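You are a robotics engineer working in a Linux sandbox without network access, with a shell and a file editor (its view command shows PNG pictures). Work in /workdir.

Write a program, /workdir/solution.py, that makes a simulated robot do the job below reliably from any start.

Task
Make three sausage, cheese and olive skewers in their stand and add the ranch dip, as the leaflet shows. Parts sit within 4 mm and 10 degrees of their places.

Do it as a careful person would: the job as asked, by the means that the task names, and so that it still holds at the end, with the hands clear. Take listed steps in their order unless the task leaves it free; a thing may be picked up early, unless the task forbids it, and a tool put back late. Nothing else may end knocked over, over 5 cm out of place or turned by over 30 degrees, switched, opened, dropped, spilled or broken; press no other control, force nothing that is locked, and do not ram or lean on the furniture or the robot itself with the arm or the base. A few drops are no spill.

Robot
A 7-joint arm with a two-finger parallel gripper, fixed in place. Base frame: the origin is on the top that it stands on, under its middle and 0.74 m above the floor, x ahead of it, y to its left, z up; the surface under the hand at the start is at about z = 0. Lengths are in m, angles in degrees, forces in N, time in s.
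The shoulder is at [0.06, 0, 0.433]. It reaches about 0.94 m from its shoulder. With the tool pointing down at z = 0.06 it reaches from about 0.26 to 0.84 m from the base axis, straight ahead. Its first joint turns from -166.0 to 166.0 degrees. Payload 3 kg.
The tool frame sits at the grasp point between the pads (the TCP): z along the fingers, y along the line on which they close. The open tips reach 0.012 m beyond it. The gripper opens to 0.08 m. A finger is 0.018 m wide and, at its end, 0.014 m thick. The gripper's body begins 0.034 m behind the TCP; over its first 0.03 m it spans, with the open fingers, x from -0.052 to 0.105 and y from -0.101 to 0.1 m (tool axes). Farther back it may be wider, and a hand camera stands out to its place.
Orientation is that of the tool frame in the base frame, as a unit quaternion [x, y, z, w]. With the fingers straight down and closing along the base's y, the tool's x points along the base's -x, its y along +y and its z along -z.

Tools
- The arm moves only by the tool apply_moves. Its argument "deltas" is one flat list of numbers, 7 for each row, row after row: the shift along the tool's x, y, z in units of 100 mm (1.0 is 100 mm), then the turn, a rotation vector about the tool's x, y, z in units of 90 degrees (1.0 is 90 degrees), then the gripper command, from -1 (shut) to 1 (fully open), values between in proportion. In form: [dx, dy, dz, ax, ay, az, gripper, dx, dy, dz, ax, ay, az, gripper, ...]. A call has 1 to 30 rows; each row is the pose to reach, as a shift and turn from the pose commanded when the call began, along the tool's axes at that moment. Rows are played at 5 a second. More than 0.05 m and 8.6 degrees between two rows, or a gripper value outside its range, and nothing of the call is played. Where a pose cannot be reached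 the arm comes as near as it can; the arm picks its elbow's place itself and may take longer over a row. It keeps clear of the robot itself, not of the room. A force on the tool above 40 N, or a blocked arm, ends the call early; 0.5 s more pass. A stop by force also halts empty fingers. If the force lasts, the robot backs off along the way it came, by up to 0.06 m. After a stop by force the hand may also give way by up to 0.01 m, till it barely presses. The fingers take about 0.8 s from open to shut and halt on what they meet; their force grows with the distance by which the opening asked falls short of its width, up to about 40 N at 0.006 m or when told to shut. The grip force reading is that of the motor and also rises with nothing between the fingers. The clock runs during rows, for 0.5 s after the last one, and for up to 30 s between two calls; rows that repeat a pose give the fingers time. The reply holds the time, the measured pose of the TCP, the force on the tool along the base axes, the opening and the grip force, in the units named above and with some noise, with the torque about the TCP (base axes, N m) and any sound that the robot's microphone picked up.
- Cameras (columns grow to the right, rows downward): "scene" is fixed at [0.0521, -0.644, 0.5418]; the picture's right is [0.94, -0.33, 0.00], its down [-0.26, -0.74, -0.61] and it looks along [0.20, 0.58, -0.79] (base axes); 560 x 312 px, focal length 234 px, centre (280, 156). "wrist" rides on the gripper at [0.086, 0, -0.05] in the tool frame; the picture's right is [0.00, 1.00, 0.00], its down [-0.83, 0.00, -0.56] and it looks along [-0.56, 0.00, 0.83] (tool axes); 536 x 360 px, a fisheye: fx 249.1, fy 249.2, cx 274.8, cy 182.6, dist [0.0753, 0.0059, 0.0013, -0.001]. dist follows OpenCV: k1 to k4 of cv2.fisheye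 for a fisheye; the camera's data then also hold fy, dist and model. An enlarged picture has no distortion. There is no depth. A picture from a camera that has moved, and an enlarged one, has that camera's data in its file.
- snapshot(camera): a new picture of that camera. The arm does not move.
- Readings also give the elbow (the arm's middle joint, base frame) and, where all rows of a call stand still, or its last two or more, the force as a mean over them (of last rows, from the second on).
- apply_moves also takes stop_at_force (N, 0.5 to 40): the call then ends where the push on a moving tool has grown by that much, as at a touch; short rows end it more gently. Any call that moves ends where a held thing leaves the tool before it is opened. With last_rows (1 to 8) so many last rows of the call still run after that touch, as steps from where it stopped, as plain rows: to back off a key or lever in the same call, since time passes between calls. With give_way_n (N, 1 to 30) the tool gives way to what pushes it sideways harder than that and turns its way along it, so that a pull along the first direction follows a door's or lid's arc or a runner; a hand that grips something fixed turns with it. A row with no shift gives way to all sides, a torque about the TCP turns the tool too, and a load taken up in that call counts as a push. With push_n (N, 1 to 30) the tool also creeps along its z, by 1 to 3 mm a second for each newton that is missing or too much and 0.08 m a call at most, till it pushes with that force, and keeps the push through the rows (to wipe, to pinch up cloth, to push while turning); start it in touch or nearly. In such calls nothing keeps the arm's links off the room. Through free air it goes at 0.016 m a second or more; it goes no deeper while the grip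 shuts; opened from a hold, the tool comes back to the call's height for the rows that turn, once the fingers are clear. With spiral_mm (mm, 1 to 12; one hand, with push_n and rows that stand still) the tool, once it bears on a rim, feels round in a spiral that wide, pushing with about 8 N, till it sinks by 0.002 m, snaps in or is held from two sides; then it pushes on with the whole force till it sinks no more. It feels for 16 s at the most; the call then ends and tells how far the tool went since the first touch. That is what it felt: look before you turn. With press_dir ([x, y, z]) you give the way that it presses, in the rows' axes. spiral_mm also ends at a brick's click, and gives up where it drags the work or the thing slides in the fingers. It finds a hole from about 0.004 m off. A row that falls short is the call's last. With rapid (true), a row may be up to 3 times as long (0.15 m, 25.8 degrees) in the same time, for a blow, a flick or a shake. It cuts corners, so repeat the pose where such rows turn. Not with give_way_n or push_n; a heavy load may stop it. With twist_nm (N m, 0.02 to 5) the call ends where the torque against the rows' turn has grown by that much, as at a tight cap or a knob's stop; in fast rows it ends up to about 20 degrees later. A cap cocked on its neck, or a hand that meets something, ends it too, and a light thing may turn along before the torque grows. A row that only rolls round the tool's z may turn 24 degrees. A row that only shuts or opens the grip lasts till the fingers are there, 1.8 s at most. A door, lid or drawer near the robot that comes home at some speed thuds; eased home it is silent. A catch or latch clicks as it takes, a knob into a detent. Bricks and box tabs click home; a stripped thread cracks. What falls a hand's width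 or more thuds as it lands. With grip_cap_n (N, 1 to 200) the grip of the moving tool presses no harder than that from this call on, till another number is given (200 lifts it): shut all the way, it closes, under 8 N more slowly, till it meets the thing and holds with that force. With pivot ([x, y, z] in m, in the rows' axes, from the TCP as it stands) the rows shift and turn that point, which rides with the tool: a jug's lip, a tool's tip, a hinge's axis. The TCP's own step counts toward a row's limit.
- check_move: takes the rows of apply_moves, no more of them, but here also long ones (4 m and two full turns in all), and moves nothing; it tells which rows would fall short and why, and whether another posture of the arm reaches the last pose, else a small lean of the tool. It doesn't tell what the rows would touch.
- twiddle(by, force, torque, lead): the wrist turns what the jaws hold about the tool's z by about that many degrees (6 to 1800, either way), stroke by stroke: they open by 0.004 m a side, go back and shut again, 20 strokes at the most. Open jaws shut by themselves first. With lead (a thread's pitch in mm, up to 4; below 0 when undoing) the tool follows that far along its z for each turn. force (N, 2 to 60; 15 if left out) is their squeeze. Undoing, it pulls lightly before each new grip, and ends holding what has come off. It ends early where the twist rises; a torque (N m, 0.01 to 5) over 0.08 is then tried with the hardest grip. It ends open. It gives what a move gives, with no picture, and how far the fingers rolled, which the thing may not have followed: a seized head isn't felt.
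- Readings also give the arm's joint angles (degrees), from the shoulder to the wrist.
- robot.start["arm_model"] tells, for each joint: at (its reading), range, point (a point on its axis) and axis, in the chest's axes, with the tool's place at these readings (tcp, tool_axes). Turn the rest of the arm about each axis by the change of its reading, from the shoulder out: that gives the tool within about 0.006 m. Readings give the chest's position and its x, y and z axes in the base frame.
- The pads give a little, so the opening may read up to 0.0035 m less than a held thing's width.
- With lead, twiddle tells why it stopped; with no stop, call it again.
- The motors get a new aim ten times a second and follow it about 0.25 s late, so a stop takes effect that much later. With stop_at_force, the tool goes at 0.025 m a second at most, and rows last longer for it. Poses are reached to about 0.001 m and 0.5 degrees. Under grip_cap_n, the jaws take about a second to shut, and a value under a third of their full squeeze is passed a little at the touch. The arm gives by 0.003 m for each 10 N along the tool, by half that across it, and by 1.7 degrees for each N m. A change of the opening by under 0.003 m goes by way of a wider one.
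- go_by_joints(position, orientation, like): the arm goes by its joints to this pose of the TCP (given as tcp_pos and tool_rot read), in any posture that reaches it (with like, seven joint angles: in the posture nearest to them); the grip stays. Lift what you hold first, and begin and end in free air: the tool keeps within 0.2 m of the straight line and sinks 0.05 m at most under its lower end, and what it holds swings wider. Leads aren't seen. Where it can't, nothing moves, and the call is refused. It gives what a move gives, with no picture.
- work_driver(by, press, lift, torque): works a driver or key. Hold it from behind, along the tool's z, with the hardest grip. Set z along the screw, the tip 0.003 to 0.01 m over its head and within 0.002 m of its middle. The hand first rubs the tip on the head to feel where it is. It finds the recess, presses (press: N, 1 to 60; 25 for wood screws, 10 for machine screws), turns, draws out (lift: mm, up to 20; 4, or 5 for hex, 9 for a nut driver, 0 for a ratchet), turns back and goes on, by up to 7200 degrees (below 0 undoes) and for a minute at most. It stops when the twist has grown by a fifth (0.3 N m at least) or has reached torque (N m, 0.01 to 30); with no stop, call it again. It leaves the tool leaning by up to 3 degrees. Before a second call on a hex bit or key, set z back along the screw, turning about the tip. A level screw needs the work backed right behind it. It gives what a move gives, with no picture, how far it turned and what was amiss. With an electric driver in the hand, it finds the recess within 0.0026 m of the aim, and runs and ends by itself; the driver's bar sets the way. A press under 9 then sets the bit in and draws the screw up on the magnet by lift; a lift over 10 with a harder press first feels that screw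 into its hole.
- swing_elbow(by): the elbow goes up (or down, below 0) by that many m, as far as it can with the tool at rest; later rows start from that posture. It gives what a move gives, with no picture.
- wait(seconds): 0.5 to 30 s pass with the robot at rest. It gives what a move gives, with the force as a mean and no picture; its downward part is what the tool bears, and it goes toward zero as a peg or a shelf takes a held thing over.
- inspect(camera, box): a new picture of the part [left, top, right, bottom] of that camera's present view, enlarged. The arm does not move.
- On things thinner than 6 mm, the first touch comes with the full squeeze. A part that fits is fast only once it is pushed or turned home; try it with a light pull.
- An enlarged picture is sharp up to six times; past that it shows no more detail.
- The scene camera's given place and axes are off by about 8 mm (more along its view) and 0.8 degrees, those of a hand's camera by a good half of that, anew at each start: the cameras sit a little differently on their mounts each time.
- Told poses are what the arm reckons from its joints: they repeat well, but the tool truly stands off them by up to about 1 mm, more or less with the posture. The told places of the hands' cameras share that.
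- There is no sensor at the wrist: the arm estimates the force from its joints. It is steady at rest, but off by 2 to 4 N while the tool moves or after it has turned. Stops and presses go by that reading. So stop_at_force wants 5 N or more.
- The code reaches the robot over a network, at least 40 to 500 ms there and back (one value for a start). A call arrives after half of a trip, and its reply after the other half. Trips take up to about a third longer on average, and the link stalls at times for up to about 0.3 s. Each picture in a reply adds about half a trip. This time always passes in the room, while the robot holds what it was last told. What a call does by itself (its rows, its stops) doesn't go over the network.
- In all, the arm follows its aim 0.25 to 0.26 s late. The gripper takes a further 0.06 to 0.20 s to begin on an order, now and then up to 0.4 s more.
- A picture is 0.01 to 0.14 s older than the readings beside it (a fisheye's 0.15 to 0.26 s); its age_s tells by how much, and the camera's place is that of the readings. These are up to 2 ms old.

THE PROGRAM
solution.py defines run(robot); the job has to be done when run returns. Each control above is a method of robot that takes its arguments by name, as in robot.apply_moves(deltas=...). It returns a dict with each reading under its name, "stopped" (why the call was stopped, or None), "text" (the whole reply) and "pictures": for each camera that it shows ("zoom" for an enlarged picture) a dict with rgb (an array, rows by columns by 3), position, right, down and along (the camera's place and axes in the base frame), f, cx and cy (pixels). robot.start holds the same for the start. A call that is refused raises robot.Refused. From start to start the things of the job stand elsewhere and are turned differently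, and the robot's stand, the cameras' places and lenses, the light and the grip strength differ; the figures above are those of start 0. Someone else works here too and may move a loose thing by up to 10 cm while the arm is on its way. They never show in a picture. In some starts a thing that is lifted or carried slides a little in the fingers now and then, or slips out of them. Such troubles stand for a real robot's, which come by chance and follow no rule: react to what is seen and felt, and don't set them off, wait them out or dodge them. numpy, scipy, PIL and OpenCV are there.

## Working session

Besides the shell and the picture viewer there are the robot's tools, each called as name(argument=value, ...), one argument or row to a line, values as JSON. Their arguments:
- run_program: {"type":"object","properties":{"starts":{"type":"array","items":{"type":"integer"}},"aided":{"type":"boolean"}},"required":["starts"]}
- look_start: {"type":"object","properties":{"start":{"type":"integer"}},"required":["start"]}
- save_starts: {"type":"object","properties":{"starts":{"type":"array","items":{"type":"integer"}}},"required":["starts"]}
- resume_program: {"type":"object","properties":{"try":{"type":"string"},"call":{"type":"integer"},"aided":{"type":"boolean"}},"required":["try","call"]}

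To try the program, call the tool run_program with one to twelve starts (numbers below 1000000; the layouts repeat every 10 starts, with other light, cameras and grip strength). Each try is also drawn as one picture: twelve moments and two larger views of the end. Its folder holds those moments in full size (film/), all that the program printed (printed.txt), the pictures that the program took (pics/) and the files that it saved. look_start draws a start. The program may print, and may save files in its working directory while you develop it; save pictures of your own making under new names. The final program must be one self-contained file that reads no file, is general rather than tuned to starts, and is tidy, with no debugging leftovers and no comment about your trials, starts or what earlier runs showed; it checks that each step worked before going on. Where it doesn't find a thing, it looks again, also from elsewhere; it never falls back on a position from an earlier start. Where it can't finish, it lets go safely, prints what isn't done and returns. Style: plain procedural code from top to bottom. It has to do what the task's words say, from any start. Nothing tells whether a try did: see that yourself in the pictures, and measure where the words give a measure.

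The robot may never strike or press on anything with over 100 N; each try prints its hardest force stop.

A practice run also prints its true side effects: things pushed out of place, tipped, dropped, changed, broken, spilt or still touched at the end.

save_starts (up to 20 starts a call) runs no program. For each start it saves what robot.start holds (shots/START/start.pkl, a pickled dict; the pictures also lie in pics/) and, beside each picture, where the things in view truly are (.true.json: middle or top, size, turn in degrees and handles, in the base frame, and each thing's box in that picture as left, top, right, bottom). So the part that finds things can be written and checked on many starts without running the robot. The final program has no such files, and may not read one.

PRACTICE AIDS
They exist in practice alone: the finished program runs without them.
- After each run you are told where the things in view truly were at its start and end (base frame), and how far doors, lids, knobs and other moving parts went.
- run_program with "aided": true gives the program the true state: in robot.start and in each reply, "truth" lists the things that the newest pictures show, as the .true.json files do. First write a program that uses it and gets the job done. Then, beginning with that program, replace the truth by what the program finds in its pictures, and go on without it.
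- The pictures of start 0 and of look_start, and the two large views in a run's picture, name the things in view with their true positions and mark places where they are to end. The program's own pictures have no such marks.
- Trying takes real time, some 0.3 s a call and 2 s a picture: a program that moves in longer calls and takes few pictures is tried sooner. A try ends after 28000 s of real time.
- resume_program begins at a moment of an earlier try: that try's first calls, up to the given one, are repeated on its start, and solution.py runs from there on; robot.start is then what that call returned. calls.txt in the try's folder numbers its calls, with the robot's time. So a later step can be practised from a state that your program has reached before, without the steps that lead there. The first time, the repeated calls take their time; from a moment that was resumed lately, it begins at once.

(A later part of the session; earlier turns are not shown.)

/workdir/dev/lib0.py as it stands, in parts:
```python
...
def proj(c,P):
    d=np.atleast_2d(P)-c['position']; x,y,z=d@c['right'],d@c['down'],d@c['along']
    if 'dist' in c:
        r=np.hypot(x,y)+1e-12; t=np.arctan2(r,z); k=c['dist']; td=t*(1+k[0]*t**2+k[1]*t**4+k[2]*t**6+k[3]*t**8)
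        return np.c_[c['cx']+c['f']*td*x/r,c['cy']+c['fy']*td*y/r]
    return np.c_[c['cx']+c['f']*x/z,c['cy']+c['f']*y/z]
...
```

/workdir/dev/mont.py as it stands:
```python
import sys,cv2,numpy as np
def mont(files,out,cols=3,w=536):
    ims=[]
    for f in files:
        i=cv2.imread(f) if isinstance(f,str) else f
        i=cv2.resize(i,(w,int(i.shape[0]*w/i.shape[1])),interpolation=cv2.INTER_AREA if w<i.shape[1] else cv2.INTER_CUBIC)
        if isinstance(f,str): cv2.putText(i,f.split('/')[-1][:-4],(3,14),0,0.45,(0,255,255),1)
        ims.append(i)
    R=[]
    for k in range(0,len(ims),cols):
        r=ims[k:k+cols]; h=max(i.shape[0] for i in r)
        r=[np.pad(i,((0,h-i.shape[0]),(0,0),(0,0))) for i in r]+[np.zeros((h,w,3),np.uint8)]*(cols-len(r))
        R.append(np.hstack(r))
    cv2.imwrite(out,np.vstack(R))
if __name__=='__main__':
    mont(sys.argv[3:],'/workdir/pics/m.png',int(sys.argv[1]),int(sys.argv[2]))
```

run_program(
  starts=[0,1,12,13,4,15,6,17,18,9],
  aided=true,
)

```text
start 0: the program ran to its end; ended at 22 s after 18 calls; force stops 0; side effects: none; picture: runs/008_start0/film.png
truly, at the start (base frame, m): skewer stand middle [0.335, -0.388, 0.015], turned -177.0 degrees; sausage slice middle [0.065, -0.387, 0.008], turned 5.0 degrees; cheese cube middle [0.41, -0.269, 0.01], turned -85.0 degrees; green olive middle [0.335, -0.586, 0.012], turned 163.0 degrees; steel pick middle [0.155, -0.249, 0.058], turned -82.0 degrees; sausage slice middle [0.373, -0.107, 0.015], turned 78.0 degrees; cheese cube middle [0.106, -0.452, 0.01], turned 40.0 degrees; green olive middle [0.135, -0.175, 0.012], turned -4.0 degrees; steel pick middle [0.16, -0.289, 0.058], turned -82.0 degrees; sausage slice middle [0.436, -0.144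, 0.008], turned -41.0 degrees; cheese cube middle [0.281, -0.194, 0.01], turned -26.0 degrees; green olive middle [0.286, -0.277, 0.012], turned 100.0 degrees; steel pick middle [0.166, -0.328, 0.058], turned -82.0 degrees; ranch pot middle [0.18, -0.564, 0.02], turned 29.0 degrees; narrow tasting plate middle [0.34, -0.512, 0.004], turned -90.0 degrees; skewer leaflet middle [0.576, -0.305, 0.133], turned -92.0 degrees
truly, at the end (base frame, m): skewer stand middle [0.335, -0.388, 0.015], turned -177.0 degrees; sausage slice middle [0.065, -0.387, 0.008], turned 5.0 degrees; cheese cube middle [0.41, -0.269, 0.01], turned -85.0 degrees; green olive middle [0.335, -0.586, 0.012], turned 163.0 degrees; steel pick middle [0.155, -0.249, 0.058], turned -82.0 degrees; sausage slice middle [0.373, -0.107, 0.015], turned 78.0 degrees; cheese cube middle [0.106, -0.452, 0.01], turned 40.0 degrees; green olive middle [0.135, -0.175, 0.012], turned -4.0 degrees; steel pick middle [0.16, -0.289, 0.058], turned -82.0 degrees; sausage slice middle [0.436, -0.144, 0.008], turned -41.0 degrees; cheese cube middle [0.281, -0.194, 0.01], turned -26.0 degrees; green olive middle [0.286, -0.277, 0.012], turned 100.0 degrees; steel pick middle [0.166, -0.328, 0.058], turned -82.0 degrees; ranch pot middle [0.18, -0.564, 0.02], turned 29.0 degrees; lever grip middle [0.347, 0.099, 0.019], turned -90.0 degrees; brass thumb screw middle [0.395, 0.025, 0.024], turned 90.0 degrees
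-54.207887588505265 -52.72791211130939
[-17.7, -6.5, 39.7, 139.5, 4.1, 65.3, -3.6]

start 1: the program ran to its end; ended at 21 s after 19 calls; force stops 0; side effects: none; picture: runs/008_start1/film.png
truly, at the start (base frame, m): skewer stand middle [0.456, 0.004, 0.015], turned -45.0 degrees; sausage slice middle [0.221, 0.049, 0.015], turned -38.0 degrees; cheese cube middle [0.368, -0.004, 0.01], turned -29.0 degrees; green olive middle [0.492, -0.262, 0.012], turned -114.0 degrees; steel pick middle [0.282, -0.09, 0.058], turned -57.0 degrees; sausage slice middle [0.472, 0.131, 0.008], turned -59.0 degrees; cheese cube middle [0.381, 0.231, 0.01], turned 73.0 degrees; green olive middle [0.386, -0.091, 0.012], turned -8.0 degrees; steel pick middle [0.304, -0.123, 0.058], turned -57.0 degrees; sausage slice middle [0.423, 0.174, 0.008], turned 90.0 degrees; cheese cube middle [0.582, 0.053, 0.01], turned 145.0 degrees; green olive middle [0.594, -0.015, 0.012], turned 21.0 degrees; steel pick middle [0.326, -0.157, 0.058], turned -57.0 degrees; ranch pot middle [0.432, -0.212, 0.02], turned -149.0 degrees; skewer leaflet middle [0.639, 0.186, 0.133], turned -45.0 degrees; brass thumb screw middle [0.262, 0.297, 0.024], turned 135.0 degrees
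truly, at the end (base frame, m): skewer stand middle [0.456, 0.004, 0.015], turned -45.0 degrees; sausage slice middle [0.221, 0.049, 0.015], turned -38.0 degrees; cheese cube middle [0.368, -0.004, 0.01], turned -29.0 degrees; green olive middle [0.492, -0.262, 0.012], turned -114.0 degrees; steel pick middle [0.282, -0.09, 0.058], turned -57.0 degrees; sausage slice middle [0.472, 0.131, 0.008], turned -59.0 degrees; cheese cube middle [0.381, 0.231, 0.01], turned 73.0 degrees; green olive middle [0.386, -0.091, 0.012], turned -8.0 degrees; steel pick middle [0.304, -0.123, 0.058], turned -57.0 degrees; sausage slice middle [0.423, 0.174, 0.008], turned 90.0 degrees; cheese cube middle [0.582, 0.053, 0.01], turned 145.0 degrees; green olive middle [0.594, -0.015, 0.012], turned 21.0 degrees; steel pick middle [0.326, -0.157, 0.058], turned -57.0 degrees; ranch pot middle [0.432, -0.212, 0.02], turned -149.0 degrees; press lever middle [0.079, 0.313, 0.033], turned -45.0 degrees; lever grip middle [0.176, 0.315, 0.019], turned -45.0 degrees
25.10750435986727 5.836439777522327
[48.4, -5.7, 32.3, 139.2, 3.0, 65.5, -2.4]

start 12: the program ran to its end; ended at 25 s after 19 calls; force stops 0; side effects: none; picture: runs/008_start12/film.png
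truly, at the start (base frame, m): skewer stand middle [0.387, -0.317, 0.015], turned -90.0 degrees; sausage slice middle [0.14, -0.171, 0.008], turned 16.0 degrees; cheese cube middle [0.295, -0.351, 0.01], turned -64.0 degrees; green olive middle [0.128, -0.312, 0.012], turned 88.0 degrees; steel pick middle [0.195, -0.274, 0.058], turned -97.0 degrees; sausage slice middle [0.251, -0.111, 0.015], turned -129.0 degrees; cheese cube middle [0.256, -0.434, 0.01], turned 72.0 degrees; green olive middle [0.434, -0.48, 0.019], turned -174.0 degrees; steel pick middle [0.19, -0.313, 0.058], turned -97.0 degrees; sausage slice middle [0.293, -0.279, 0.008], turned -5.0 degrees; cheese cube middle [0.267, -0.163, 0.017], turned -176.0 degrees; green olive middle [0.393, -0.459, 0.01], turned 3.0 degrees; steel pick middle [0.185, -0.353, 0.058], turned -97.0 degrees; ranch pot middle [0.273, -0.601, 0.02], turned -125.0 degrees; skewer leaflet middle [0.57, -0.297, 0.133], turned -92.0 degrees; narrow tasting plate middle [0.34, -0.512, 0.004], turned -90.0 degrees
truly, at the end (base frame, m): skewer stand middle [0.387, -0.317, 0.015], turned -90.0 degrees; sausage slice middle [0.14, -0.171, 0.008], turned 16.0 degrees; cheese cube middle [0.295, -0.351, 0.01], turned -64.0 degrees; green olive middle [0.128, -0.312, 0.012], turned 88.0 degrees; steel pick middle [0.195, -0.274, 0.058], turned -97.0 degrees; sausage slice middle [0.251, -0.111, 0.015], turned -129.0 degrees; cheese cube middle [0.256, -0.434, 0.01], turned 72.0 degrees; green olive middle [0.434, -0.48, 0.019], turned -174.0 degrees; steel pick middle [0.19, -0.313, 0.058], turned -97.0 degrees; sausage slice middle [0.293, -0.279, 0.008], turned -5.0 degrees; cheese cube middle [0.267, -0.163, 0.017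], turned -176.0 degrees; green olive middle [0.393, -0.459, 0.01], turned 3.0 degrees; steel pick middle [0.185, -0.353, 0.058], turned -97.0 degrees; ranch pot middle [0.273, -0.601, 0.02], turned -125.0 degrees; brass thumb screw middle [0.395, 0.025, 0.024], turned 90.0 degrees; lever grip middle [0.347, 0.099, 0.019], turned -90.0 degrees
-45.76711594344088 -54.350619970015764
[-8.1, -5.2, 28.5, 139.0, 2.7, 65.6, -2.2]

start 13: the program ran to its end; ended at 26 s after 20 calls; force stops 0; side effects: none; picture: runs/008_start13/film.png
truly, at the start (base frame, m): skewer stand middle [0.441, 0.045, 0.015], turned 50.0 degrees; sausage slice middle [0.241, 0.024, 0.015], turned -77.0 degrees; cheese cube middle [0.544, -0.059, 0.01], turned -79.0 degrees; green olive middle [0.482, -0.336, 0.012], turned -126.0 degrees; steel pick middle [0.291, -0.098, 0.058], turned -30.0 degrees; sausage slice middle [0.42, 0.185, 0.008], turned -148.0 degrees; cheese cube middle [0.566, -0.018, 0.01], turned -168.0 degrees; green olive middle [0.499, -0.014, 0.012], turned -146.0 degrees; steel pick middle [0.325, -0.118, 0.058], turned -30.0 degrees; sausage slice middle [0.376, 0.13, 0.015], turned 158.0 degrees; cheese cube middle [0.283, 0.089, 0.017], turned 100.0 degrees; green olive middle [0.507, -0.106, 0.012], turned 168.0 degrees; steel pick middle [0.36, -0.138, 0.058], turned -30.0 degrees; ranch pot middle [0.354, -0.254, 0.02], turned 26.0 degrees; skewer leaflet middle [0.639, 0.186, 0.133], turned -45.0 degrees; brass thumb screw middle [0.262, 0.297, 0.024], turned 135.0 degrees
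truly, at the end (base frame, m): skewer stand middle [0.441, 0.045, 0.015], turned 50.0 degrees; sausage slice middle [0.241, 0.024, 0.015], turned -77.0 degrees; cheese cube middle [0.544, -0.059, 0.01], turned -79.0 degrees; green olive middle [0.482, -0.336, 0.012], turned -126.0 degrees; steel pick middle [0.291, -0.098, 0.058], turned -30.0 degrees; sausage slice middle [0.42, 0.185, 0.008], turned -148.0 degrees; cheese cube middle [0.566, -0.018, 0.01], turned -168.0 degrees; green olive middle [0.499, -0.014, 0.012], turned -146.0 degrees; steel pick middle [0.325, -0.118, 0.058], turned -30.0 degrees; sausage slice middle [0.376, 0.13, 0.015], turned 158.0 degrees; cheese cube middle [0.283, 0.089, 0.017], turned 100.0 degrees; green olive middle [0.507, -0.106, 0.012], turned 168.0 degrees; steel pick middle [0.36, -0.138, 0.058], turned -30.0 degrees; ranch pot middle [0.354, -0.254, 0.02], turned 26.0 degrees; lever grip middle [0.176, 0.315, 0.019], turned -45.0 degrees; press lever middle [0.079, 0.313, 0.033], turned -45.0 degrees
33.69372696134002 1.7987402023863375
[52.5, -5.4, 24.2, 139.3, 2.2, 65.5, -2.3]

start 4: the program ran to its end; ended at 27 s after 18 calls; force stops 0; side effects: none; picture: runs/008_start4/film.png
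truly, at the start (base frame, m): skewer stand middle [0.338, -0.334, 0.015], turned -97.0 degrees; sausage slice middle [0.097, -0.293, 0.008], turned 157.0 degrees; cheese cube middle [0.442, -0.09, 0.01], turned 36.0 degrees; green olive middle [0.203, -0.468, 0.012], turned 146.0 degrees; steel pick middle [0.164, -0.247, 0.058], turned -90.0 degrees; sausage slice middle [0.43, -0.23, 0.008], turned -98.0 degrees; cheese cube middle [0.442, -0.377, 0.01], turned 145.0 degrees; green olive middle [0.23, -0.281, 0.012], turned -120.0 degrees; steel pick middle [0.164, -0.287, 0.058], turned -90.0 degrees; sausage slice middle [0.261, -0.105, 0.015], turned 169.0 degrees; cheese cube middle [0.185, -0.174, 0.017], turned -155.0 degrees; green olive middle [0.391, -0.611, 0.012], turned -167.0 degrees; steel pick middle [0.164, -0.327, 0.058], turned -90.0 degrees; ranch pot middle [0.14, -0.557, 0.02], turned -168.0 degrees; skewer leaflet middle [0.583, -0.306, 0.133], turned -90.0 degrees; narrow tasting plate middle [0.34, -0.512, 0.004], turned -90.0 degrees
truly, at the end (base frame, m): skewer stand middle [0.338, -0.334, 0.015], turned -97.0 degrees; sausage slice middle [0.097, -0.293, 0.008], turned 157.0 degrees; cheese cube middle [0.442, -0.09, 0.01], turned 36.0 degrees; green olive middle [0.203, -0.468, 0.012], turned 146.0 degrees; steel pick middle [0.164, -0.247, 0.058], turned -90.0 degrees; sausage slice middle [0.43, -0.23, 0.008], turned -98.0 degrees; cheese cube middle [0.442, -0.377, 0.01], turned 145.0 degrees; green olive middle [0.23, -0.281, 0.012], turned -120.0 degrees; steel pick middle [0.164, -0.287, 0.058], turned -90.0 degrees; sausage slice middle [0.261, -0.105, 0.015], turned 169.0 degrees; cheese cube middle [0.185, -0.174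, 0.017], turned -155.0 degrees; green olive middle [0.391, -0.611, 0.012], turned -167.0 degrees; steel pick middle [0.164, -0.327, 0.058], turned -90.0 degrees; ranch pot middle [0.14, -0.557, 0.02], turned -168.0 degrees; lever grip middle [0.347, 0.099, 0.019], turned -90.0 degrees; press leaflet middle [0.584, 0.325, 0.133], turned -90.0 degrees
-49.84370433864686 -49.758613053364215
[-13.6, -5.8, 38.6, 138.9, 3.7, 65.9, -3.0]

start 15: the program ran to its end; ended at 22 s after 17 calls; force stops 0; side effects: none; picture: runs/008_start15/film.png
truly, at the start (base frame, m): skewer stand middle [0.329, -0.29, 0.015], turned -87.0 degrees; sausage slice middle [0.348, -0.06, 0.015], turned 122.0 degrees; cheese cube middle [0.351, -0.131, 0.01], turned 158.0 degrees; green olive middle [0.432, -0.539, 0.012], turned -58.0 degrees; steel pick middle [0.195, -0.233, 0.058], turned -96.0 degrees; sausage slice middle [0.441, -0.195, 0.008], turned 36.0 degrees; cheese cube middle [0.232, -0.378, 0.01], turned 178.0 degrees; green olive middle [0.128, -0.184, 0.012], turned 83.0 degrees; steel pick middle [0.19, -0.273, 0.058], turned -96.0 degrees; sausage slice middle [0.465, -0.008, 0.008], turned 156.0 degrees; cheese cube middle [0.445, -0.12, 0.01], turned 157.0 degrees; green olive middle [0.085, -0.285, 0.012], turned 123.0 degrees; steel pick middle [0.186, -0.313, 0.058], turned -96.0 degrees; ranch pot middle [0.434, -0.38, 0.02], turned -118.0 degrees; pick rest middle [0.192, -0.273, 0.013], turned -96.0 degrees; narrow tasting plate middle [0.34, -0.462, 0.004], turned -90.0 degrees
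truly, at the end (base frame, m): skewer stand middle [0.329, -0.29, 0.015], turned -87.0 degrees; sausage slice middle [0.348, -0.06, 0.015], turned 122.0 degrees; cheese cube middle [0.351, -0.131, 0.01], turned 158.0 degrees; steel pick middle [0.195, -0.233, 0.058], turned -96.0 degrees; sausage slice middle [0.441, -0.195, 0.008], turned 36.0 degrees; cheese cube middle [0.232, -0.378, 0.01], turned 178.0 degrees; green olive middle [0.128, -0.184, 0.012], turned 83.0 degrees; steel pick middle [0.19, -0.273, 0.058], turned -96.0 degrees; sausage slice middle [0.465, -0.008, 0.008], turned 156.0 degrees; cheese cube middle [0.445, -0.12, 0.01], turned 157.0 degrees; green olive middle [0.085, -0.285, 0.012], turned 123.0 degrees; steel pick middle [0.186, -0.313, 0.058], turned -96.0 degrees; ranch pot middle [0.434, -0.38, 0.02], turned -118.0 degrees; lever grip middle [0.347, 0.149, 0.019], turned -90.0 degrees; press lever middle [0.277, 0.215, 0.033], turned -90.0 degrees; brass thumb screw middle [0.395, 0.075, 0.024], turned 90.0 degrees
-70.75145764116758 -39.686303887307446
[-21.5, -8.5, 56.4, 139.1, 7.2, 65.9, -5.8]

start 6: the program ran to its end; ended at 27 s after 18 calls; force stops 0; side effects: none; picture: runs/008_start6/film.png
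truly, at the start (base frame, m): skewer stand middle [0.237, 0.26, 0.015], turned -178.0 degrees; sausage slice middle [0.047, 0.26, 0.015], turned 67.0 degrees; cheese cube middle [0.233, 0.029, 0.01], turned 1.0 degrees; green olive middle [0.505, 0.371, 0.012], turned -115.0 degrees; steel pick middle [0.249, 0.156, 0.058], turned 8.0 degrees; sausage slice middle [0.304, 0.438, 0.008], turned -40.0 degrees; cheese cube middle [0.224, 0.366, 0.01], turned -78.0 degrees; green olive middle [0.286, 0.376, 0.012], turned 171.0 degrees; steel pick middle [0.289, 0.161, 0.058], turned 8.0 degrees; sausage slice middle [0.161, 0.391, 0.008], turned 20.0 degrees; green olive middle [0.503, 0.269, 0.012], turned 106.0 degrees; steel pick middle [0.328, 0.167, 0.058], turned 8.0 degrees; ranch pot middle [0.316, 0.04, 0.02], turned -69.0 degrees; skewer leaflet middle [0.22, 0.584, 0.133], turned 0.0 degrees; narrow tasting plate middle [0.412, 0.34, 0.004], turned 0.0 degrees; pick rest middle [0.288, 0.163, 0.013], turned 8.0 degrees
truly, at the end (base frame, m): skewer stand middle [0.237, 0.26, 0.015], turned -178.0 degrees; sausage slice middle [0.047, 0.26, 0.015], turned 67.0 degrees; cheese cube middle [0.233, 0.029, 0.01], turned 1.0 degrees; green olive middle [0.505, 0.371, 0.012], turned -115.0 degrees; steel pick middle [0.249, 0.156, 0.058], turned 8.0 degrees; sausage slice middle [0.304, 0.438, 0.008], turned -40.0 degrees; cheese cube middle [0.224, 0.366, 0.01], turned -78.0 degrees; green olive middle [0.286, 0.376, 0.012], turned 171.0 degrees; steel pick middle [0.289, 0.161, 0.058], turned 8.0 degrees; sausage slice middle [0.161, 0.391, 0.008], turned 20.0 degrees; cheese cube middle [-0.043, 0.434, 0.01], turned 5.0 degrees; green olive middle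 [0.503, 0.269, 0.012], turned 106.0 degrees; steel pick middle [0.328, 0.167, 0.058], turned 8.0 degrees; ranch pot middle [0.316, 0.04, 0.02], turned -69.0 degrees; lifting knob middle [-0.125, 0.335, 0.023], turned 180.0 degrees; brass thumb screw middle [-0.125, 0.395, 0.024], turned -180.0 degrees
57.05171257601318 54.33923371136238
[131.4, -6.5, -13.6, 140.9, -1.7, 65.5, 1.3]

start 17: the program ran to its end; ended at 18 s after 15 calls; force stops 0; side effects: none; picture: runs/008_start17/film.png
truly, at the start (base frame, m): skewer stand middle [0.325, -0.27, 0.015], turned -90.0 degrees; sausage slice middle [0.415, -0.176, 0.008], turned -153.0 degrees; cheese cube middle [0.408, -0.372, 0.01], turned 152.0 degrees; green olive middle [0.416, -0.586, 0.012], turned 40.0 degrees; steel pick middle [0.173, -0.252, 0.058], turned -93.0 degrees; sausage slice middle [0.083, -0.238, 0.008], turned 26.0 degrees; cheese cube middle [0.407, -0.247, 0.01], turned 135.0 degrees; green olive middle [0.136, -0.198, 0.012], turned 112.0 degrees; steel pick middle [0.171, -0.292, 0.058], turned -93.0 degrees; sausage slice middle [0.245, -0.306, 0.008], turned -125.0 degrees; cheese cube middle [0.23, -0.179, 0.01], turned -153.0 degrees; green olive middle [0.055, -0.454, 0.012], turned 98.0 degrees; steel pick middle [0.169, -0.332, 0.058], turned -93.0 degrees; ranch pot middle [0.18, -0.413, 0.02], turned 53.0 degrees; narrow tasting plate middle [0.34, -0.462, 0.004], turned -90.0 degrees; pick rest middle [0.173, -0.292, 0.013], turned -93.0 degrees
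truly, at the end (base frame, m): skewer stand middle [0.325, -0.27, 0.015], turned -90.0 degrees; sausage slice middle [0.415, -0.176, 0.008], turned -153.0 degrees; cheese cube middle [0.408, -0.372, 0.01], turned 152.0 degrees; green olive middle [0.416, -0.586, 0.012], turned 40.0 degrees; steel pick middle [0.173, -0.252, 0.058], turned -93.0 degrees; sausage slice middle [0.083, -0.238, 0.008], turned 26.0 degrees; cheese cube middle [0.407, -0.247, 0.01], turned 135.0 degrees; green olive middle [0.136, -0.198, 0.012], turned 112.0 degrees; steel pick middle [0.171, -0.292, 0.058], turned -93.0 degrees; sausage slice middle [0.245, -0.306, 0.008], turned -125.0 degrees; cheese cube middle [0.23, -0.179, 0.01], turned -153.0 degrees; green olive middle [0.055, -0.454, 0.012], turned 98.0 degrees; steel pick middle [0.169, -0.332, 0.058], turned -93.0 degrees; ranch pot middle [0.18, -0.413, 0.02], turned 53.0 degrees; brass thumb screw middle [0.395, 0.075, 0.024], turned 90.0 degrees; lifting knob middle [0.335, 0.075, 0.023], turned 90.0 degrees
-76.01948912692694 -57.43094822917408
[-26.4, -6.4, 43.7, 139.0, 4.6, 66.1, -4.1]

start 18: the program ran to its end; ended at 17 s after 15 calls; force stops 0; side effects: none; picture: runs/008_start18/film.png
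truly, at the start (base frame, m): skewer stand middle [0.325, -0.32, 0.015], turned -90.0 degrees; sausage slice middle [0.25, -0.23, 0.008], turned -132.0 degrees; cheese cube middle [0.408, -0.367, 0.01], turned 105.0 degrees; green olive middle [0.146, -0.497, 0.012], turned -87.0 degrees; steel pick middle [0.171, -0.258, 0.058], turned -86.0 degrees; sausage slice middle [0.08, -0.312, 0.008], turned -179.0 degrees; cheese cube middle [0.226, -0.37, 0.01], turned 98.0 degrees; green olive middle [0.44, -0.439, 0.012], turned -29.0 degrees; steel pick middle [0.174, -0.298, 0.058], turned -86.0 degrees; sausage slice middle [0.447, -0.21, 0.008], turned -136.0 degrees; cheese cube middle [0.448, -0.394, 0.01], turned -179.0 degrees; green olive middle [0.15, -0.4, 0.012], turned -162.0 degrees; steel pick middle [0.176, -0.338, 0.058], turned -86.0 degrees; ranch pot middle [0.059, -0.448, 0.02], turned -157.0 degrees; narrow tasting plate middle [0.34, -0.512, 0.004], turned -90.0 degrees; pick rest middle [0.176, -0.298, 0.013], turned -86.0 degrees
truly, at the end (base frame, m): skewer stand middle [0.325, -0.32, 0.015], turned -90.0 degrees; sausage slice middle [0.25, -0.23, 0.008], turned -132.0 degrees; cheese cube middle [0.408, -0.367, 0.01], turned 105.0 degrees; green olive middle [0.146, -0.497, 0.012], turned -87.0 degrees; steel pick middle [0.171, -0.258, 0.058], turned -86.0 degrees; sausage slice middle [0.08, -0.312, 0.008], turned -179.0 degrees; cheese cube middle [0.226, -0.37, 0.01], turned 98.0 degrees; green olive middle [0.44, -0.439, 0.012], turned -29.0 degrees; steel pick middle [0.174, -0.298, 0.058], turned -86.0 degrees; sausage slice middle [0.447, -0.21, 0.008], turned -136.0 degrees; cheese cube middle [0.448, -0.394, 0.01], turned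 -179.0 degrees; green olive middle [0.15, -0.4, 0.012], turned -162.0 degrees; steel pick middle [0.176, -0.338, 0.058], turned -86.0 degrees; ranch pot middle [0.059, -0.448, 0.02], turned -157.0 degrees; brass thumb screw middle [0.395, 0.025, 0.024], turned 90.0 degrees; lever grip middle [0.347, 0.098, 0.019], turned -90.0 degrees
-62.13322105178749 -58.85330317018499
[-17.5, -5.6, 33.5, 139.2, 2.7, 65.6, -2.5]

start 9: the program ran to its end; ended at 22 s after 19 calls; force stops 0; side effects: none; picture: runs/008_start9/film.png
truly, at the start (base frame, m): skewer stand middle [-0.009, -0.389, 0.015], turned 118.0 degrees; sausage slice middle [0.345, -0.109, 0.015], turned 134.0 degrees; cheese cube middle [0.279, -0.352, 0.01], turned -13.0 degrees; green olive middle [0.358, -0.378, 0.012], turned -88.0 degrees; sausage slice middle [0.381, -0.278, 0.008], turned -156.0 degrees; cheese cube middle [0.303, -0.411, 0.01], turned -10.0 degrees; sausage slice middle [0.433, -0.169, 0.008], turned 28.0 degrees; cheese cube middle [0.446, -0.311, 0.01], turned -21.0 degrees; green olive middle [0.285, -0.548, 0.019], turned -134.0 degrees; ranch pot middle [0.387, -0.668, 0.02], turned -176.0 degrees; skewer leaflet middle [0.584, -0.32, 0.133], turned -90.0 degrees; long tasting plate middle [0.283, -0.135, 0.004], turned -93.0 degrees; brass thumb screw middle [0.395, 0.025, 0.024], turned 90.0 degrees; lifting knob middle [0.335, 0.025, 0.023], turned 90.0 degrees; lever pad middle [0.275, 0.025, 0.015], turned 90.0 degrees; pick rest middle [0.156, -0.307, 0.013], turned -75.0 degrees
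truly, at the end (base frame, m): skewer stand middle [-0.009, -0.389, 0.015], turned 118.0 degrees; sausage slice middle [0.345, -0.109, 0.015], turned 134.0 degrees; cheese cube middle [0.279, -0.352, 0.01], turned -13.0 degrees; green olive middle [0.358, -0.378, 0.012], turned -88.0 degrees; steel pick middle [0.144, -0.269, 0.058], turned -75.0 degrees; sausage slice middle [0.381, -0.278, 0.008], turned -156.0 degrees; cheese cube middle [0.303, -0.411, 0.01], turned -10.0 degrees; green olive middle [0.226, -0.49, 0.019], turned -2.0 degrees; steel pick middle [0.154, -0.308, 0.058], turned -75.0 degrees; sausage slice middle [0.433, -0.169, 0.008], turned 28.0 degrees; cheese cube middle [0.446, -0.311, 0.01], turned -21.0 degrees; green olive middle [0.285, -0.548, 0.019], turned -134.0 degrees; steel pick middle [0.165, -0.346, 0.058], turned -75.0 degrees; ranch pot middle [0.387, -0.668, 0.02], turned -176.0 degrees; press leaflet middle [0.584, 0.325, 0.133], turned -90.0 degrees; lever grip middle [0.347, 0.099, 0.019], turned -90.0 degrees
-28.326041765353477 -45.250239181280335
[-2.2, -5.7, 31.7, 139.4, 3.1, 65.3, -2.7]
```

```bash
cd /workdir; cat > dev/sv.py <<'EOF'
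import pickle,glob,numpy as np,cv2,sys
sys.path.insert(0,'/workdir/dev')
from lib0 import proj
from mont import mont
def load():
    return {int(f.split('start')[1].split('/')[0]):pickle.load(open(f,'rb')) for f in sorted(glob.glob('/workdir/runs/008_*/survey.pkl'))}
if __name__=='__main__':
    D=load()
    mont([v[0]['rgb'][...,::-1].copy() for s in (9,6) for v in D[s][1:7:2]],'pics/m.png',3,536)
    res=0.0025; xs=np.arange(-0.35,0.9,res); ys=np.arange(-0.9,0.9,res)
    out=[]
    for s in (9,1):
        X,Y=np.meshgrid(xs,ys,indexing='ij'); P=np.c_[X.ravel(),Y.ravel(),0*X.ravel()]
        best=np.full(len(P),9.); im=np.zeros((len(P),3),np.uint8)
        for c,_,_ in D[s]:
            uv=proj(c,P); ok=(uv[:,0]>20)&(uv[:,0]<515)&(uv[:,1]>0)&(uv[:,1]<335)&~((uv[:,1]>240)&(abs(uv[:,0]-275)>85))
            d=np.linalg.norm(P-c['position'],axis=1); ok&=d<best; best[ok]=d[ok]
            im[ok]=c['rgb'][uv[ok,1].round().astype(int),uv[ok,0].round().astype(int)]
        out.append(im.reshape(X.shape+(3,))[::-1,::-1,::-1])
    cv2.imwrite('pics/m2.png',np.hstack(out))
EOF
python3 dev/sv.py
```

```text
(no output)
```

View /workdir/pics/m.png

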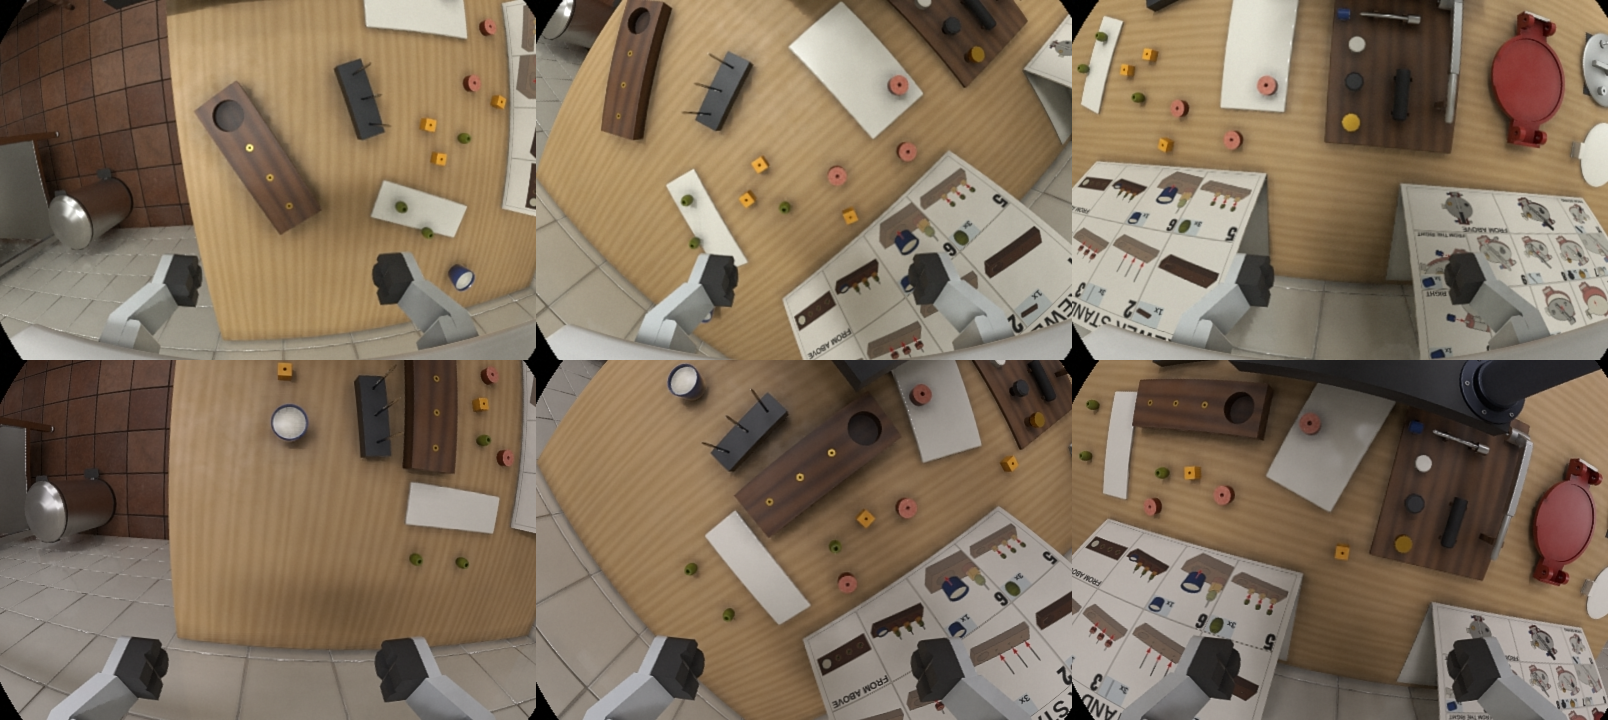

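View /workdir/pics/m2.png

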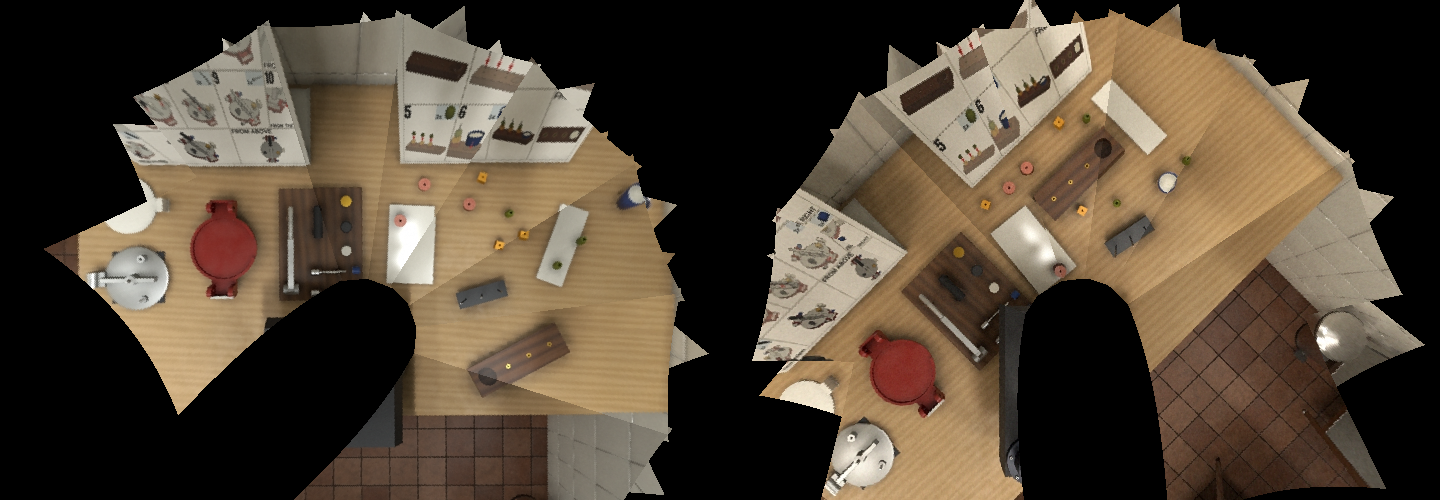

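```bash
cd /workdir; cat > dev/meas.py <<'EOF'
import pickle,numpy as np,json,cv2,sys
sys.path.insert(0,'dev')
from lib0 import proj
from sv import load
from scipy.spatial.transform import Rotation as Rot
def ray(c,u,v): return np.array(c['along'])+np.array(c['right'])*(u-c['cx'])/c['f']+np.array(c['down'])*(v-c['cy'])/c['f']
def at(c,u,v,z):
    d=ray(c,u,v); p=np.array(c['position']); return np.round(p+d*(z-p[2])/d[2],3)
sc=lambda s:pickle.load(open(f'shots/{s}/start.pkl','rb'))['pictures']['scene']
for s,pts in {0:[(181,207),(375,165)],2:[(234,205),(402,169)],3:[(187,169),(289,300),(138,416)],7:[(306,289),(118,296)],9:[(303,215),(268,360)],4:[(305,270)]}.items():
    print(s,[at(sc(s),u/1.5,v/1.5,0.1) for u,v in pts])
c=sc(0); 
for z in (0.07,0.08,0.09): print(z,at(c,186/1.5,218/1.5,z),at(c,374/1.5,177/1.5,z))
# hand profile
c=json.load(open('runs/004_start8/pics/006_zoom.json')); P=np.array([0.3603,-0.1202,0.3002]); R=Rot.from_quat([-0.217,0.966,0.137,-0.031]).as_matrix()
def tool(c,u,v,axis,val,P,R):
    d=R.T@ray(c,u*0.7,v*0.7); p=R.T@(np.array(c['position'])-P); return np.round(p+d*(val-p[axis])/d[axis],4)
for n,u,v,y in [('tipL',373,801-445,.054),('tipR',441,801-445,.054),('bodyL',327,560-445,.1),('bodyR',473,560-445,.1),('bodybot',400,622-445,.095),('box',214,596-445,.016),('box',295,596-445,.016),('box',209,464-445,.016),('cam',735,580-445,.011),('cam',783,506-445,.011),('cam',664,530-445,.011),('cam',715,459-445,.011),('br',510,0,0.005)]:
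    print(n,tool(c,u,v,1,y,P,R))
c=json.load(open('runs/004_start8/pics/005_zoom.json'))
for n,u,v,y in [('l7',307,50,0),('l7',486,50,0),('l7b',310,105,0),('br',460,140,0)]: print(n,tool(c,u,v,1,y,P,R))
P=np.array([0.3604,-0.1199,0.3008]); R=Rot.from_quat([0.837,-0.529,-0.12,-0.073]).as_matrix()
c=json.load(open('runs/004_start8/pics/015_zoom.json'))
for n,u,v,x in [('pad',1178,1180,-.009),('pad',1238,1239,-.009),('fing',1162,1239,-.009),('fing',1254,1239,-.009),('neck',1117,1120,-.01),('neck',1288,1120,-.01),('neckin',1163,1117,-.01),('neckin',1240,1117,-.01),('box',1137,1027,-.052),('box',1259,1027,-.052)]: print(n,tool(c,u-800,v-890,0,x,P,R))
c=json.load(open('runs/004_start8/pics/008_zoom.json'))
for n,u,v,x in [('pilot',1017,75,-.05),('pilot',1040,100,-.05),('cable',1403,100,0)]: print(n,tool(c,u-800,v,0,x,P,R))
# colours
D=load()
for s,V in D.items():
    acc={}
    for c,tr,_ in V:
        L=np.log(c['rgb'].astype(float)+4)
        for t in tr:
            if t['name'] in('sausage slice','cheese cube','green olive','skewer stand','pick rest','brass thumb screw','narrow tasting plate','ranch pot'):
                P=np.array([*t['centre'][:2],t['foot_top_z'][1]]); r=0.0065 if t['name']!='green olive' else 0.006
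                if t['name']=='ranch pot': r=0.0245
                a=np.arange(12)*np.pi/6; uv=proj(c,P+r*np.c_[np.cos(a),np.sin(a),0*a]).round().astype(int)
                if (uv.min()>5) and uv[:,0].max()<530 and uv[:,1].max()<240: acc.setdefault(t['name'].split()[-1][:5],[]).append(np.median(L[uv[:,1],uv[:,0]],0))
    allp=np.vstack([np.log(c['rgb'][20:200,100:440].reshape(-1,3)+4.) for c,_,_ in V]); a=allp[:,0]-allp[:,1]; b=allp[:,1]-allp[:,2]
    m=(b>0.2)&(a>0.1)&(a<0.4)&(b<0.7)&(allp[:,1]>4.2); T=np.median(allp[m],0)
    f=lambda x:(x[0]-x[1],x[1]-x[2],x[1])
    T=np.median(np.c_[a,b,allp[:,1]][m],0)
    print(s,'T',np.round(T,2),' '.join(f"{k}:{np.round(np.array(f(np.median(v,0)))-T,2)}" for k,v in sorted(acc.items())))
EOF
python3 dev/meas.py
```

```text
0 [array([-0.198, -0.13 ,  0.1  ]), array([ 0.14 , -0.135,  0.1  ])]
2 [array([-0.183, -0.158,  0.1  ]), array([ 0.149, -0.141,  0.1  ])]
3 [array([0.16, 0.19, 0.1 ]), array([ 0.161, -0.148,  0.1  ]), array([-0.18, -0.14,  0.1 ])]
7 [array([ 0.162, -0.137,  0.1  ]), array([0.107, 0.213, 0.1  ])]
9 [array([ 0.149, -0.143,  0.1  ]), array([-0.191, -0.141,  0.1  ])]
4 [array([ 0.15 , -0.137,  0.1  ])]
0.07 [-0.205 -0.126  0.07 ] [ 0.136 -0.134  0.07 ]
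0.08 [-0.2   -0.137  0.08 ] [ 0.134 -0.145  0.08 ]
0.09 [-0.194 -0.148  0.09 ] [ 0.132 -0.156  0.09 ]
tipL [-0.0087  0.054   0.0164]
tipR [0.0089 0.054  0.0171]
bodyL [-0.016   0.1    -0.0418]
bodyR [ 0.0184  0.1    -0.041 ]
bodybot [ 0.0005  0.095  -0.0272]
box [-0.0497  0.016  -0.0401]
box [-0.0279  0.016  -0.0395]
box [-0.0491  0.016  -0.0756]
cam [ 0.0952  0.011  -0.0411]
cam [ 0.1096  0.011  -0.0614]
cam [ 0.0754  0.011  -0.0555]
cam [ 0.0906  0.011  -0.0749]
br [ 0.0334  0.005  -0.0806]
l7 [-0.0418  0.     -0.1313]
l7 [ 0.0464  0.     -0.1305]
l7b [-0.0418  0.     -0.1048]
br [ 0.0315  0.     -0.0865]
pad [-0.009  -0.007  -0.0004]
pad [-0.009   0.0089  0.0168]
fing [-0.009  -0.0123  0.0159]
fing [-0.009   0.0134  0.017 ]
neck [-0.01   -0.0229 -0.0176]
neck [-0.01    0.0246 -0.0159]
neckin [-0.01   -0.0102 -0.018 ]
neckin [-0.01    0.0112 -0.0172]
box [-0.052  -0.0149 -0.0398]
box [-0.052   0.0165 -0.0389]
pilot [-0.05   -0.078  -0.1096]
pilot [-0.05   -0.0686 -0.0984]
cable [ 0.      0.1057 -0.1041]
0 T [0.18 0.31 4.81] cube:[0.07 0.3  0.06] olive:[-0.11  0.09 -0.03] pot:[0.   0.02 0.09] rest:[-0.18 -0.33 -0.81] screw:[ 0.07  0.76 -0.16] slice:[ 0.27 -0.16 -0.09] stand:[ 0.1  -0.03 -0.69]
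1 T [0.23 0.37 4.82] cube:[0.08 0.42 0.09] olive:[-0.04  0.12 -0.11] plate:[-0.17 -0.24  0.47] pot:[-0.01 -0.19 -0.08] rest:[-0.21 -0.33 -0.72] screw:[ 0.06  0.74 -0.29] slice:[ 0.26 -0.12 -0.1 ] stand:[ 0.11 -0.05 -0.57]
12 T [0.19 0.31 4.84] cube:[0.13 0.64 0.18] olive:[-0.17  0.25 -0.27] pot:[-0.08 -0.51 -0.53] rest:[-0.18 -0.34 -0.71] screw:[ 0.08  0.83 -0.27] slice:[ 0.25 -0.16 -0.1 ] stand:[ 0.13 -0.02 -0.69]
13 T [0.14 0.28 4.97] cube:[0.15 0.58 0.07] olive:[-0.18  0.51 -0.31] pot:[-0.12 -0.25 -0.32] rest:[-0.2  -0.32 -0.65] screw:[ 0.1   0.85 -0.45] slice:[ 0.27 -0.13 -0.14] stand:[ 0.12 -0.05 -0.63]
15 T [0.23 0.37 4.8 ] cube:[0.15 0.63 0.16] olive:[-0.16  0.42 -0.4 ] plate:[-0.16 -0.24  0.36] pot:[-0.16 -0.36 -0.49] rest:[-0.19 -0.31 -0.6 ] screw:[ 0.08  0.85 -0.15] slice:[ 0.29 -0.13 -0.16] stand:[ 0.11 -0.03 -0.57]
17 T [0.19 0.35 4.57] cube:[0.05 0.31 0.01] olive:[-0.1   0.06 -0.04] plate:[-0.18 -0.23  0.33] pot:[-0.05 -0.11 -0.09] rest:[-0.16 -0.34 -0.79] screw:[ 0.07  0.69 -0.28] slice:[ 0.23 -0.12 -0.06] stand:[ 0.15 -0.01 -0.62]
18 T [0.2 0.3 4.7] cube:[0.13 0.64 0.09] olive:[-0.14  0.3  -0.2 ] pot:[-0.11 -0.22 -0.14] rest:[-0.2  -0.33 -0.81] screw:[ 0.08  0.87 -0.23] slice:[ 0.27 -0.15 -0.13] stand:[ 0.11 -0.04 -0.63]
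4 T [0.23 0.32 4.88] cube:[0.15 0.74 0.15] olive:[-0.19  0.54 -0.28] pot:[-0.13 -0.23 -0.2 ] rest:[-0.17 -0.33 -0.59] screw:[ 0.08  0.8  -0.2 ] slice:[ 0.26 -0.16 -0.08] stand:[ 0.09 -0.02 -0.55]
6 T [0.21 0.3  4.75] cube:[ 0.2   0.6  -0.15] olive:[-0.19  0.75 -0.48] plate:[-0.17 -0.26  0.43] pot:[-0.09 -0.18 -0.15] rest:[-0.2  -0.34 -0.63] screw:[ 0.1   0.87 -0.29] slice:[ 0.32 -0.12 -0.49] stand:[ 0.1  -0.1  -0.66]
9 T [0.19 0.33 4.88] cube:[0.06 0.42 0.09] olive:[ 0.01  0.03 -0.05] plate:[-0.17 -0.25  0.37] rest:[-0.2  -0.33 -0.71] screw:[ 0.07  0.8  -0.19] slice:[ 0.2  -0.1  -0.06] stand:[ 0.06 -0.12 -0.4 ]
```

```bash
cd /workdir
cat > dev/cls.py <<'EOF'
import sys; sys.path.insert(0,'dev')
from sv import *
D=load(); out=[]
for s,k in [(17,2),(6,3),(9,3),(1,4),(0,2),(13,3)]:
    V=D[s]
    def f(rgb):
        L=np.log(cv2.GaussianBlur(rgb.astype(np.float32),(0,0),0.7)+4); return np.dstack([L[...,0]-L[...,1],L[...,1]-L[...,2],L[...,1]])
    al=np.vstack([f(c['rgb'])[20:200,100:440].reshape(-1,3) for c,_,_ in V]); m=(al[:,1]>0.2)&(al[:,0]>0.1)&(al[:,0]<0.4)&(al[:,1]<0.7)&(al[:,2]>4.2); T=np.median(al[m],0)
    F=f(V[k][0]['rgb'])-T; a,b,l=F[...,0],F[...,1],F[...,2]
    im=np.zeros(a.shape+(3,),np.uint8)
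    im[(abs(a)<0.07)&(abs(b-0.02)<0.12)&(l>-0.5)]=(90,120,150)
    im[(a+b<-0.25)&(l>-0.45)]=(255,255,255)
    im[(a+b<-0.3)&(l<=-0.45)]=(90,90,90)
    im[(a>0.03)&(b<0.15)&(l<-0.35)]=(20,40,100)
    im[(a-b>0.3)&(a>0.15)]=(200,100,255)
    im[(b>0.3)&(a>0.03)&(b>a+0.15)]=(0,200,255)
    im[(a<-0.07)&(b>0.1)]=(0,200,0)
    im[(a+b<-0.8)]=(255,0,0)
    out.append(im)
mont(out,'pics/m.png',3,536)
EOF
python3 dev/cls.py
```

```text
(no output)
```

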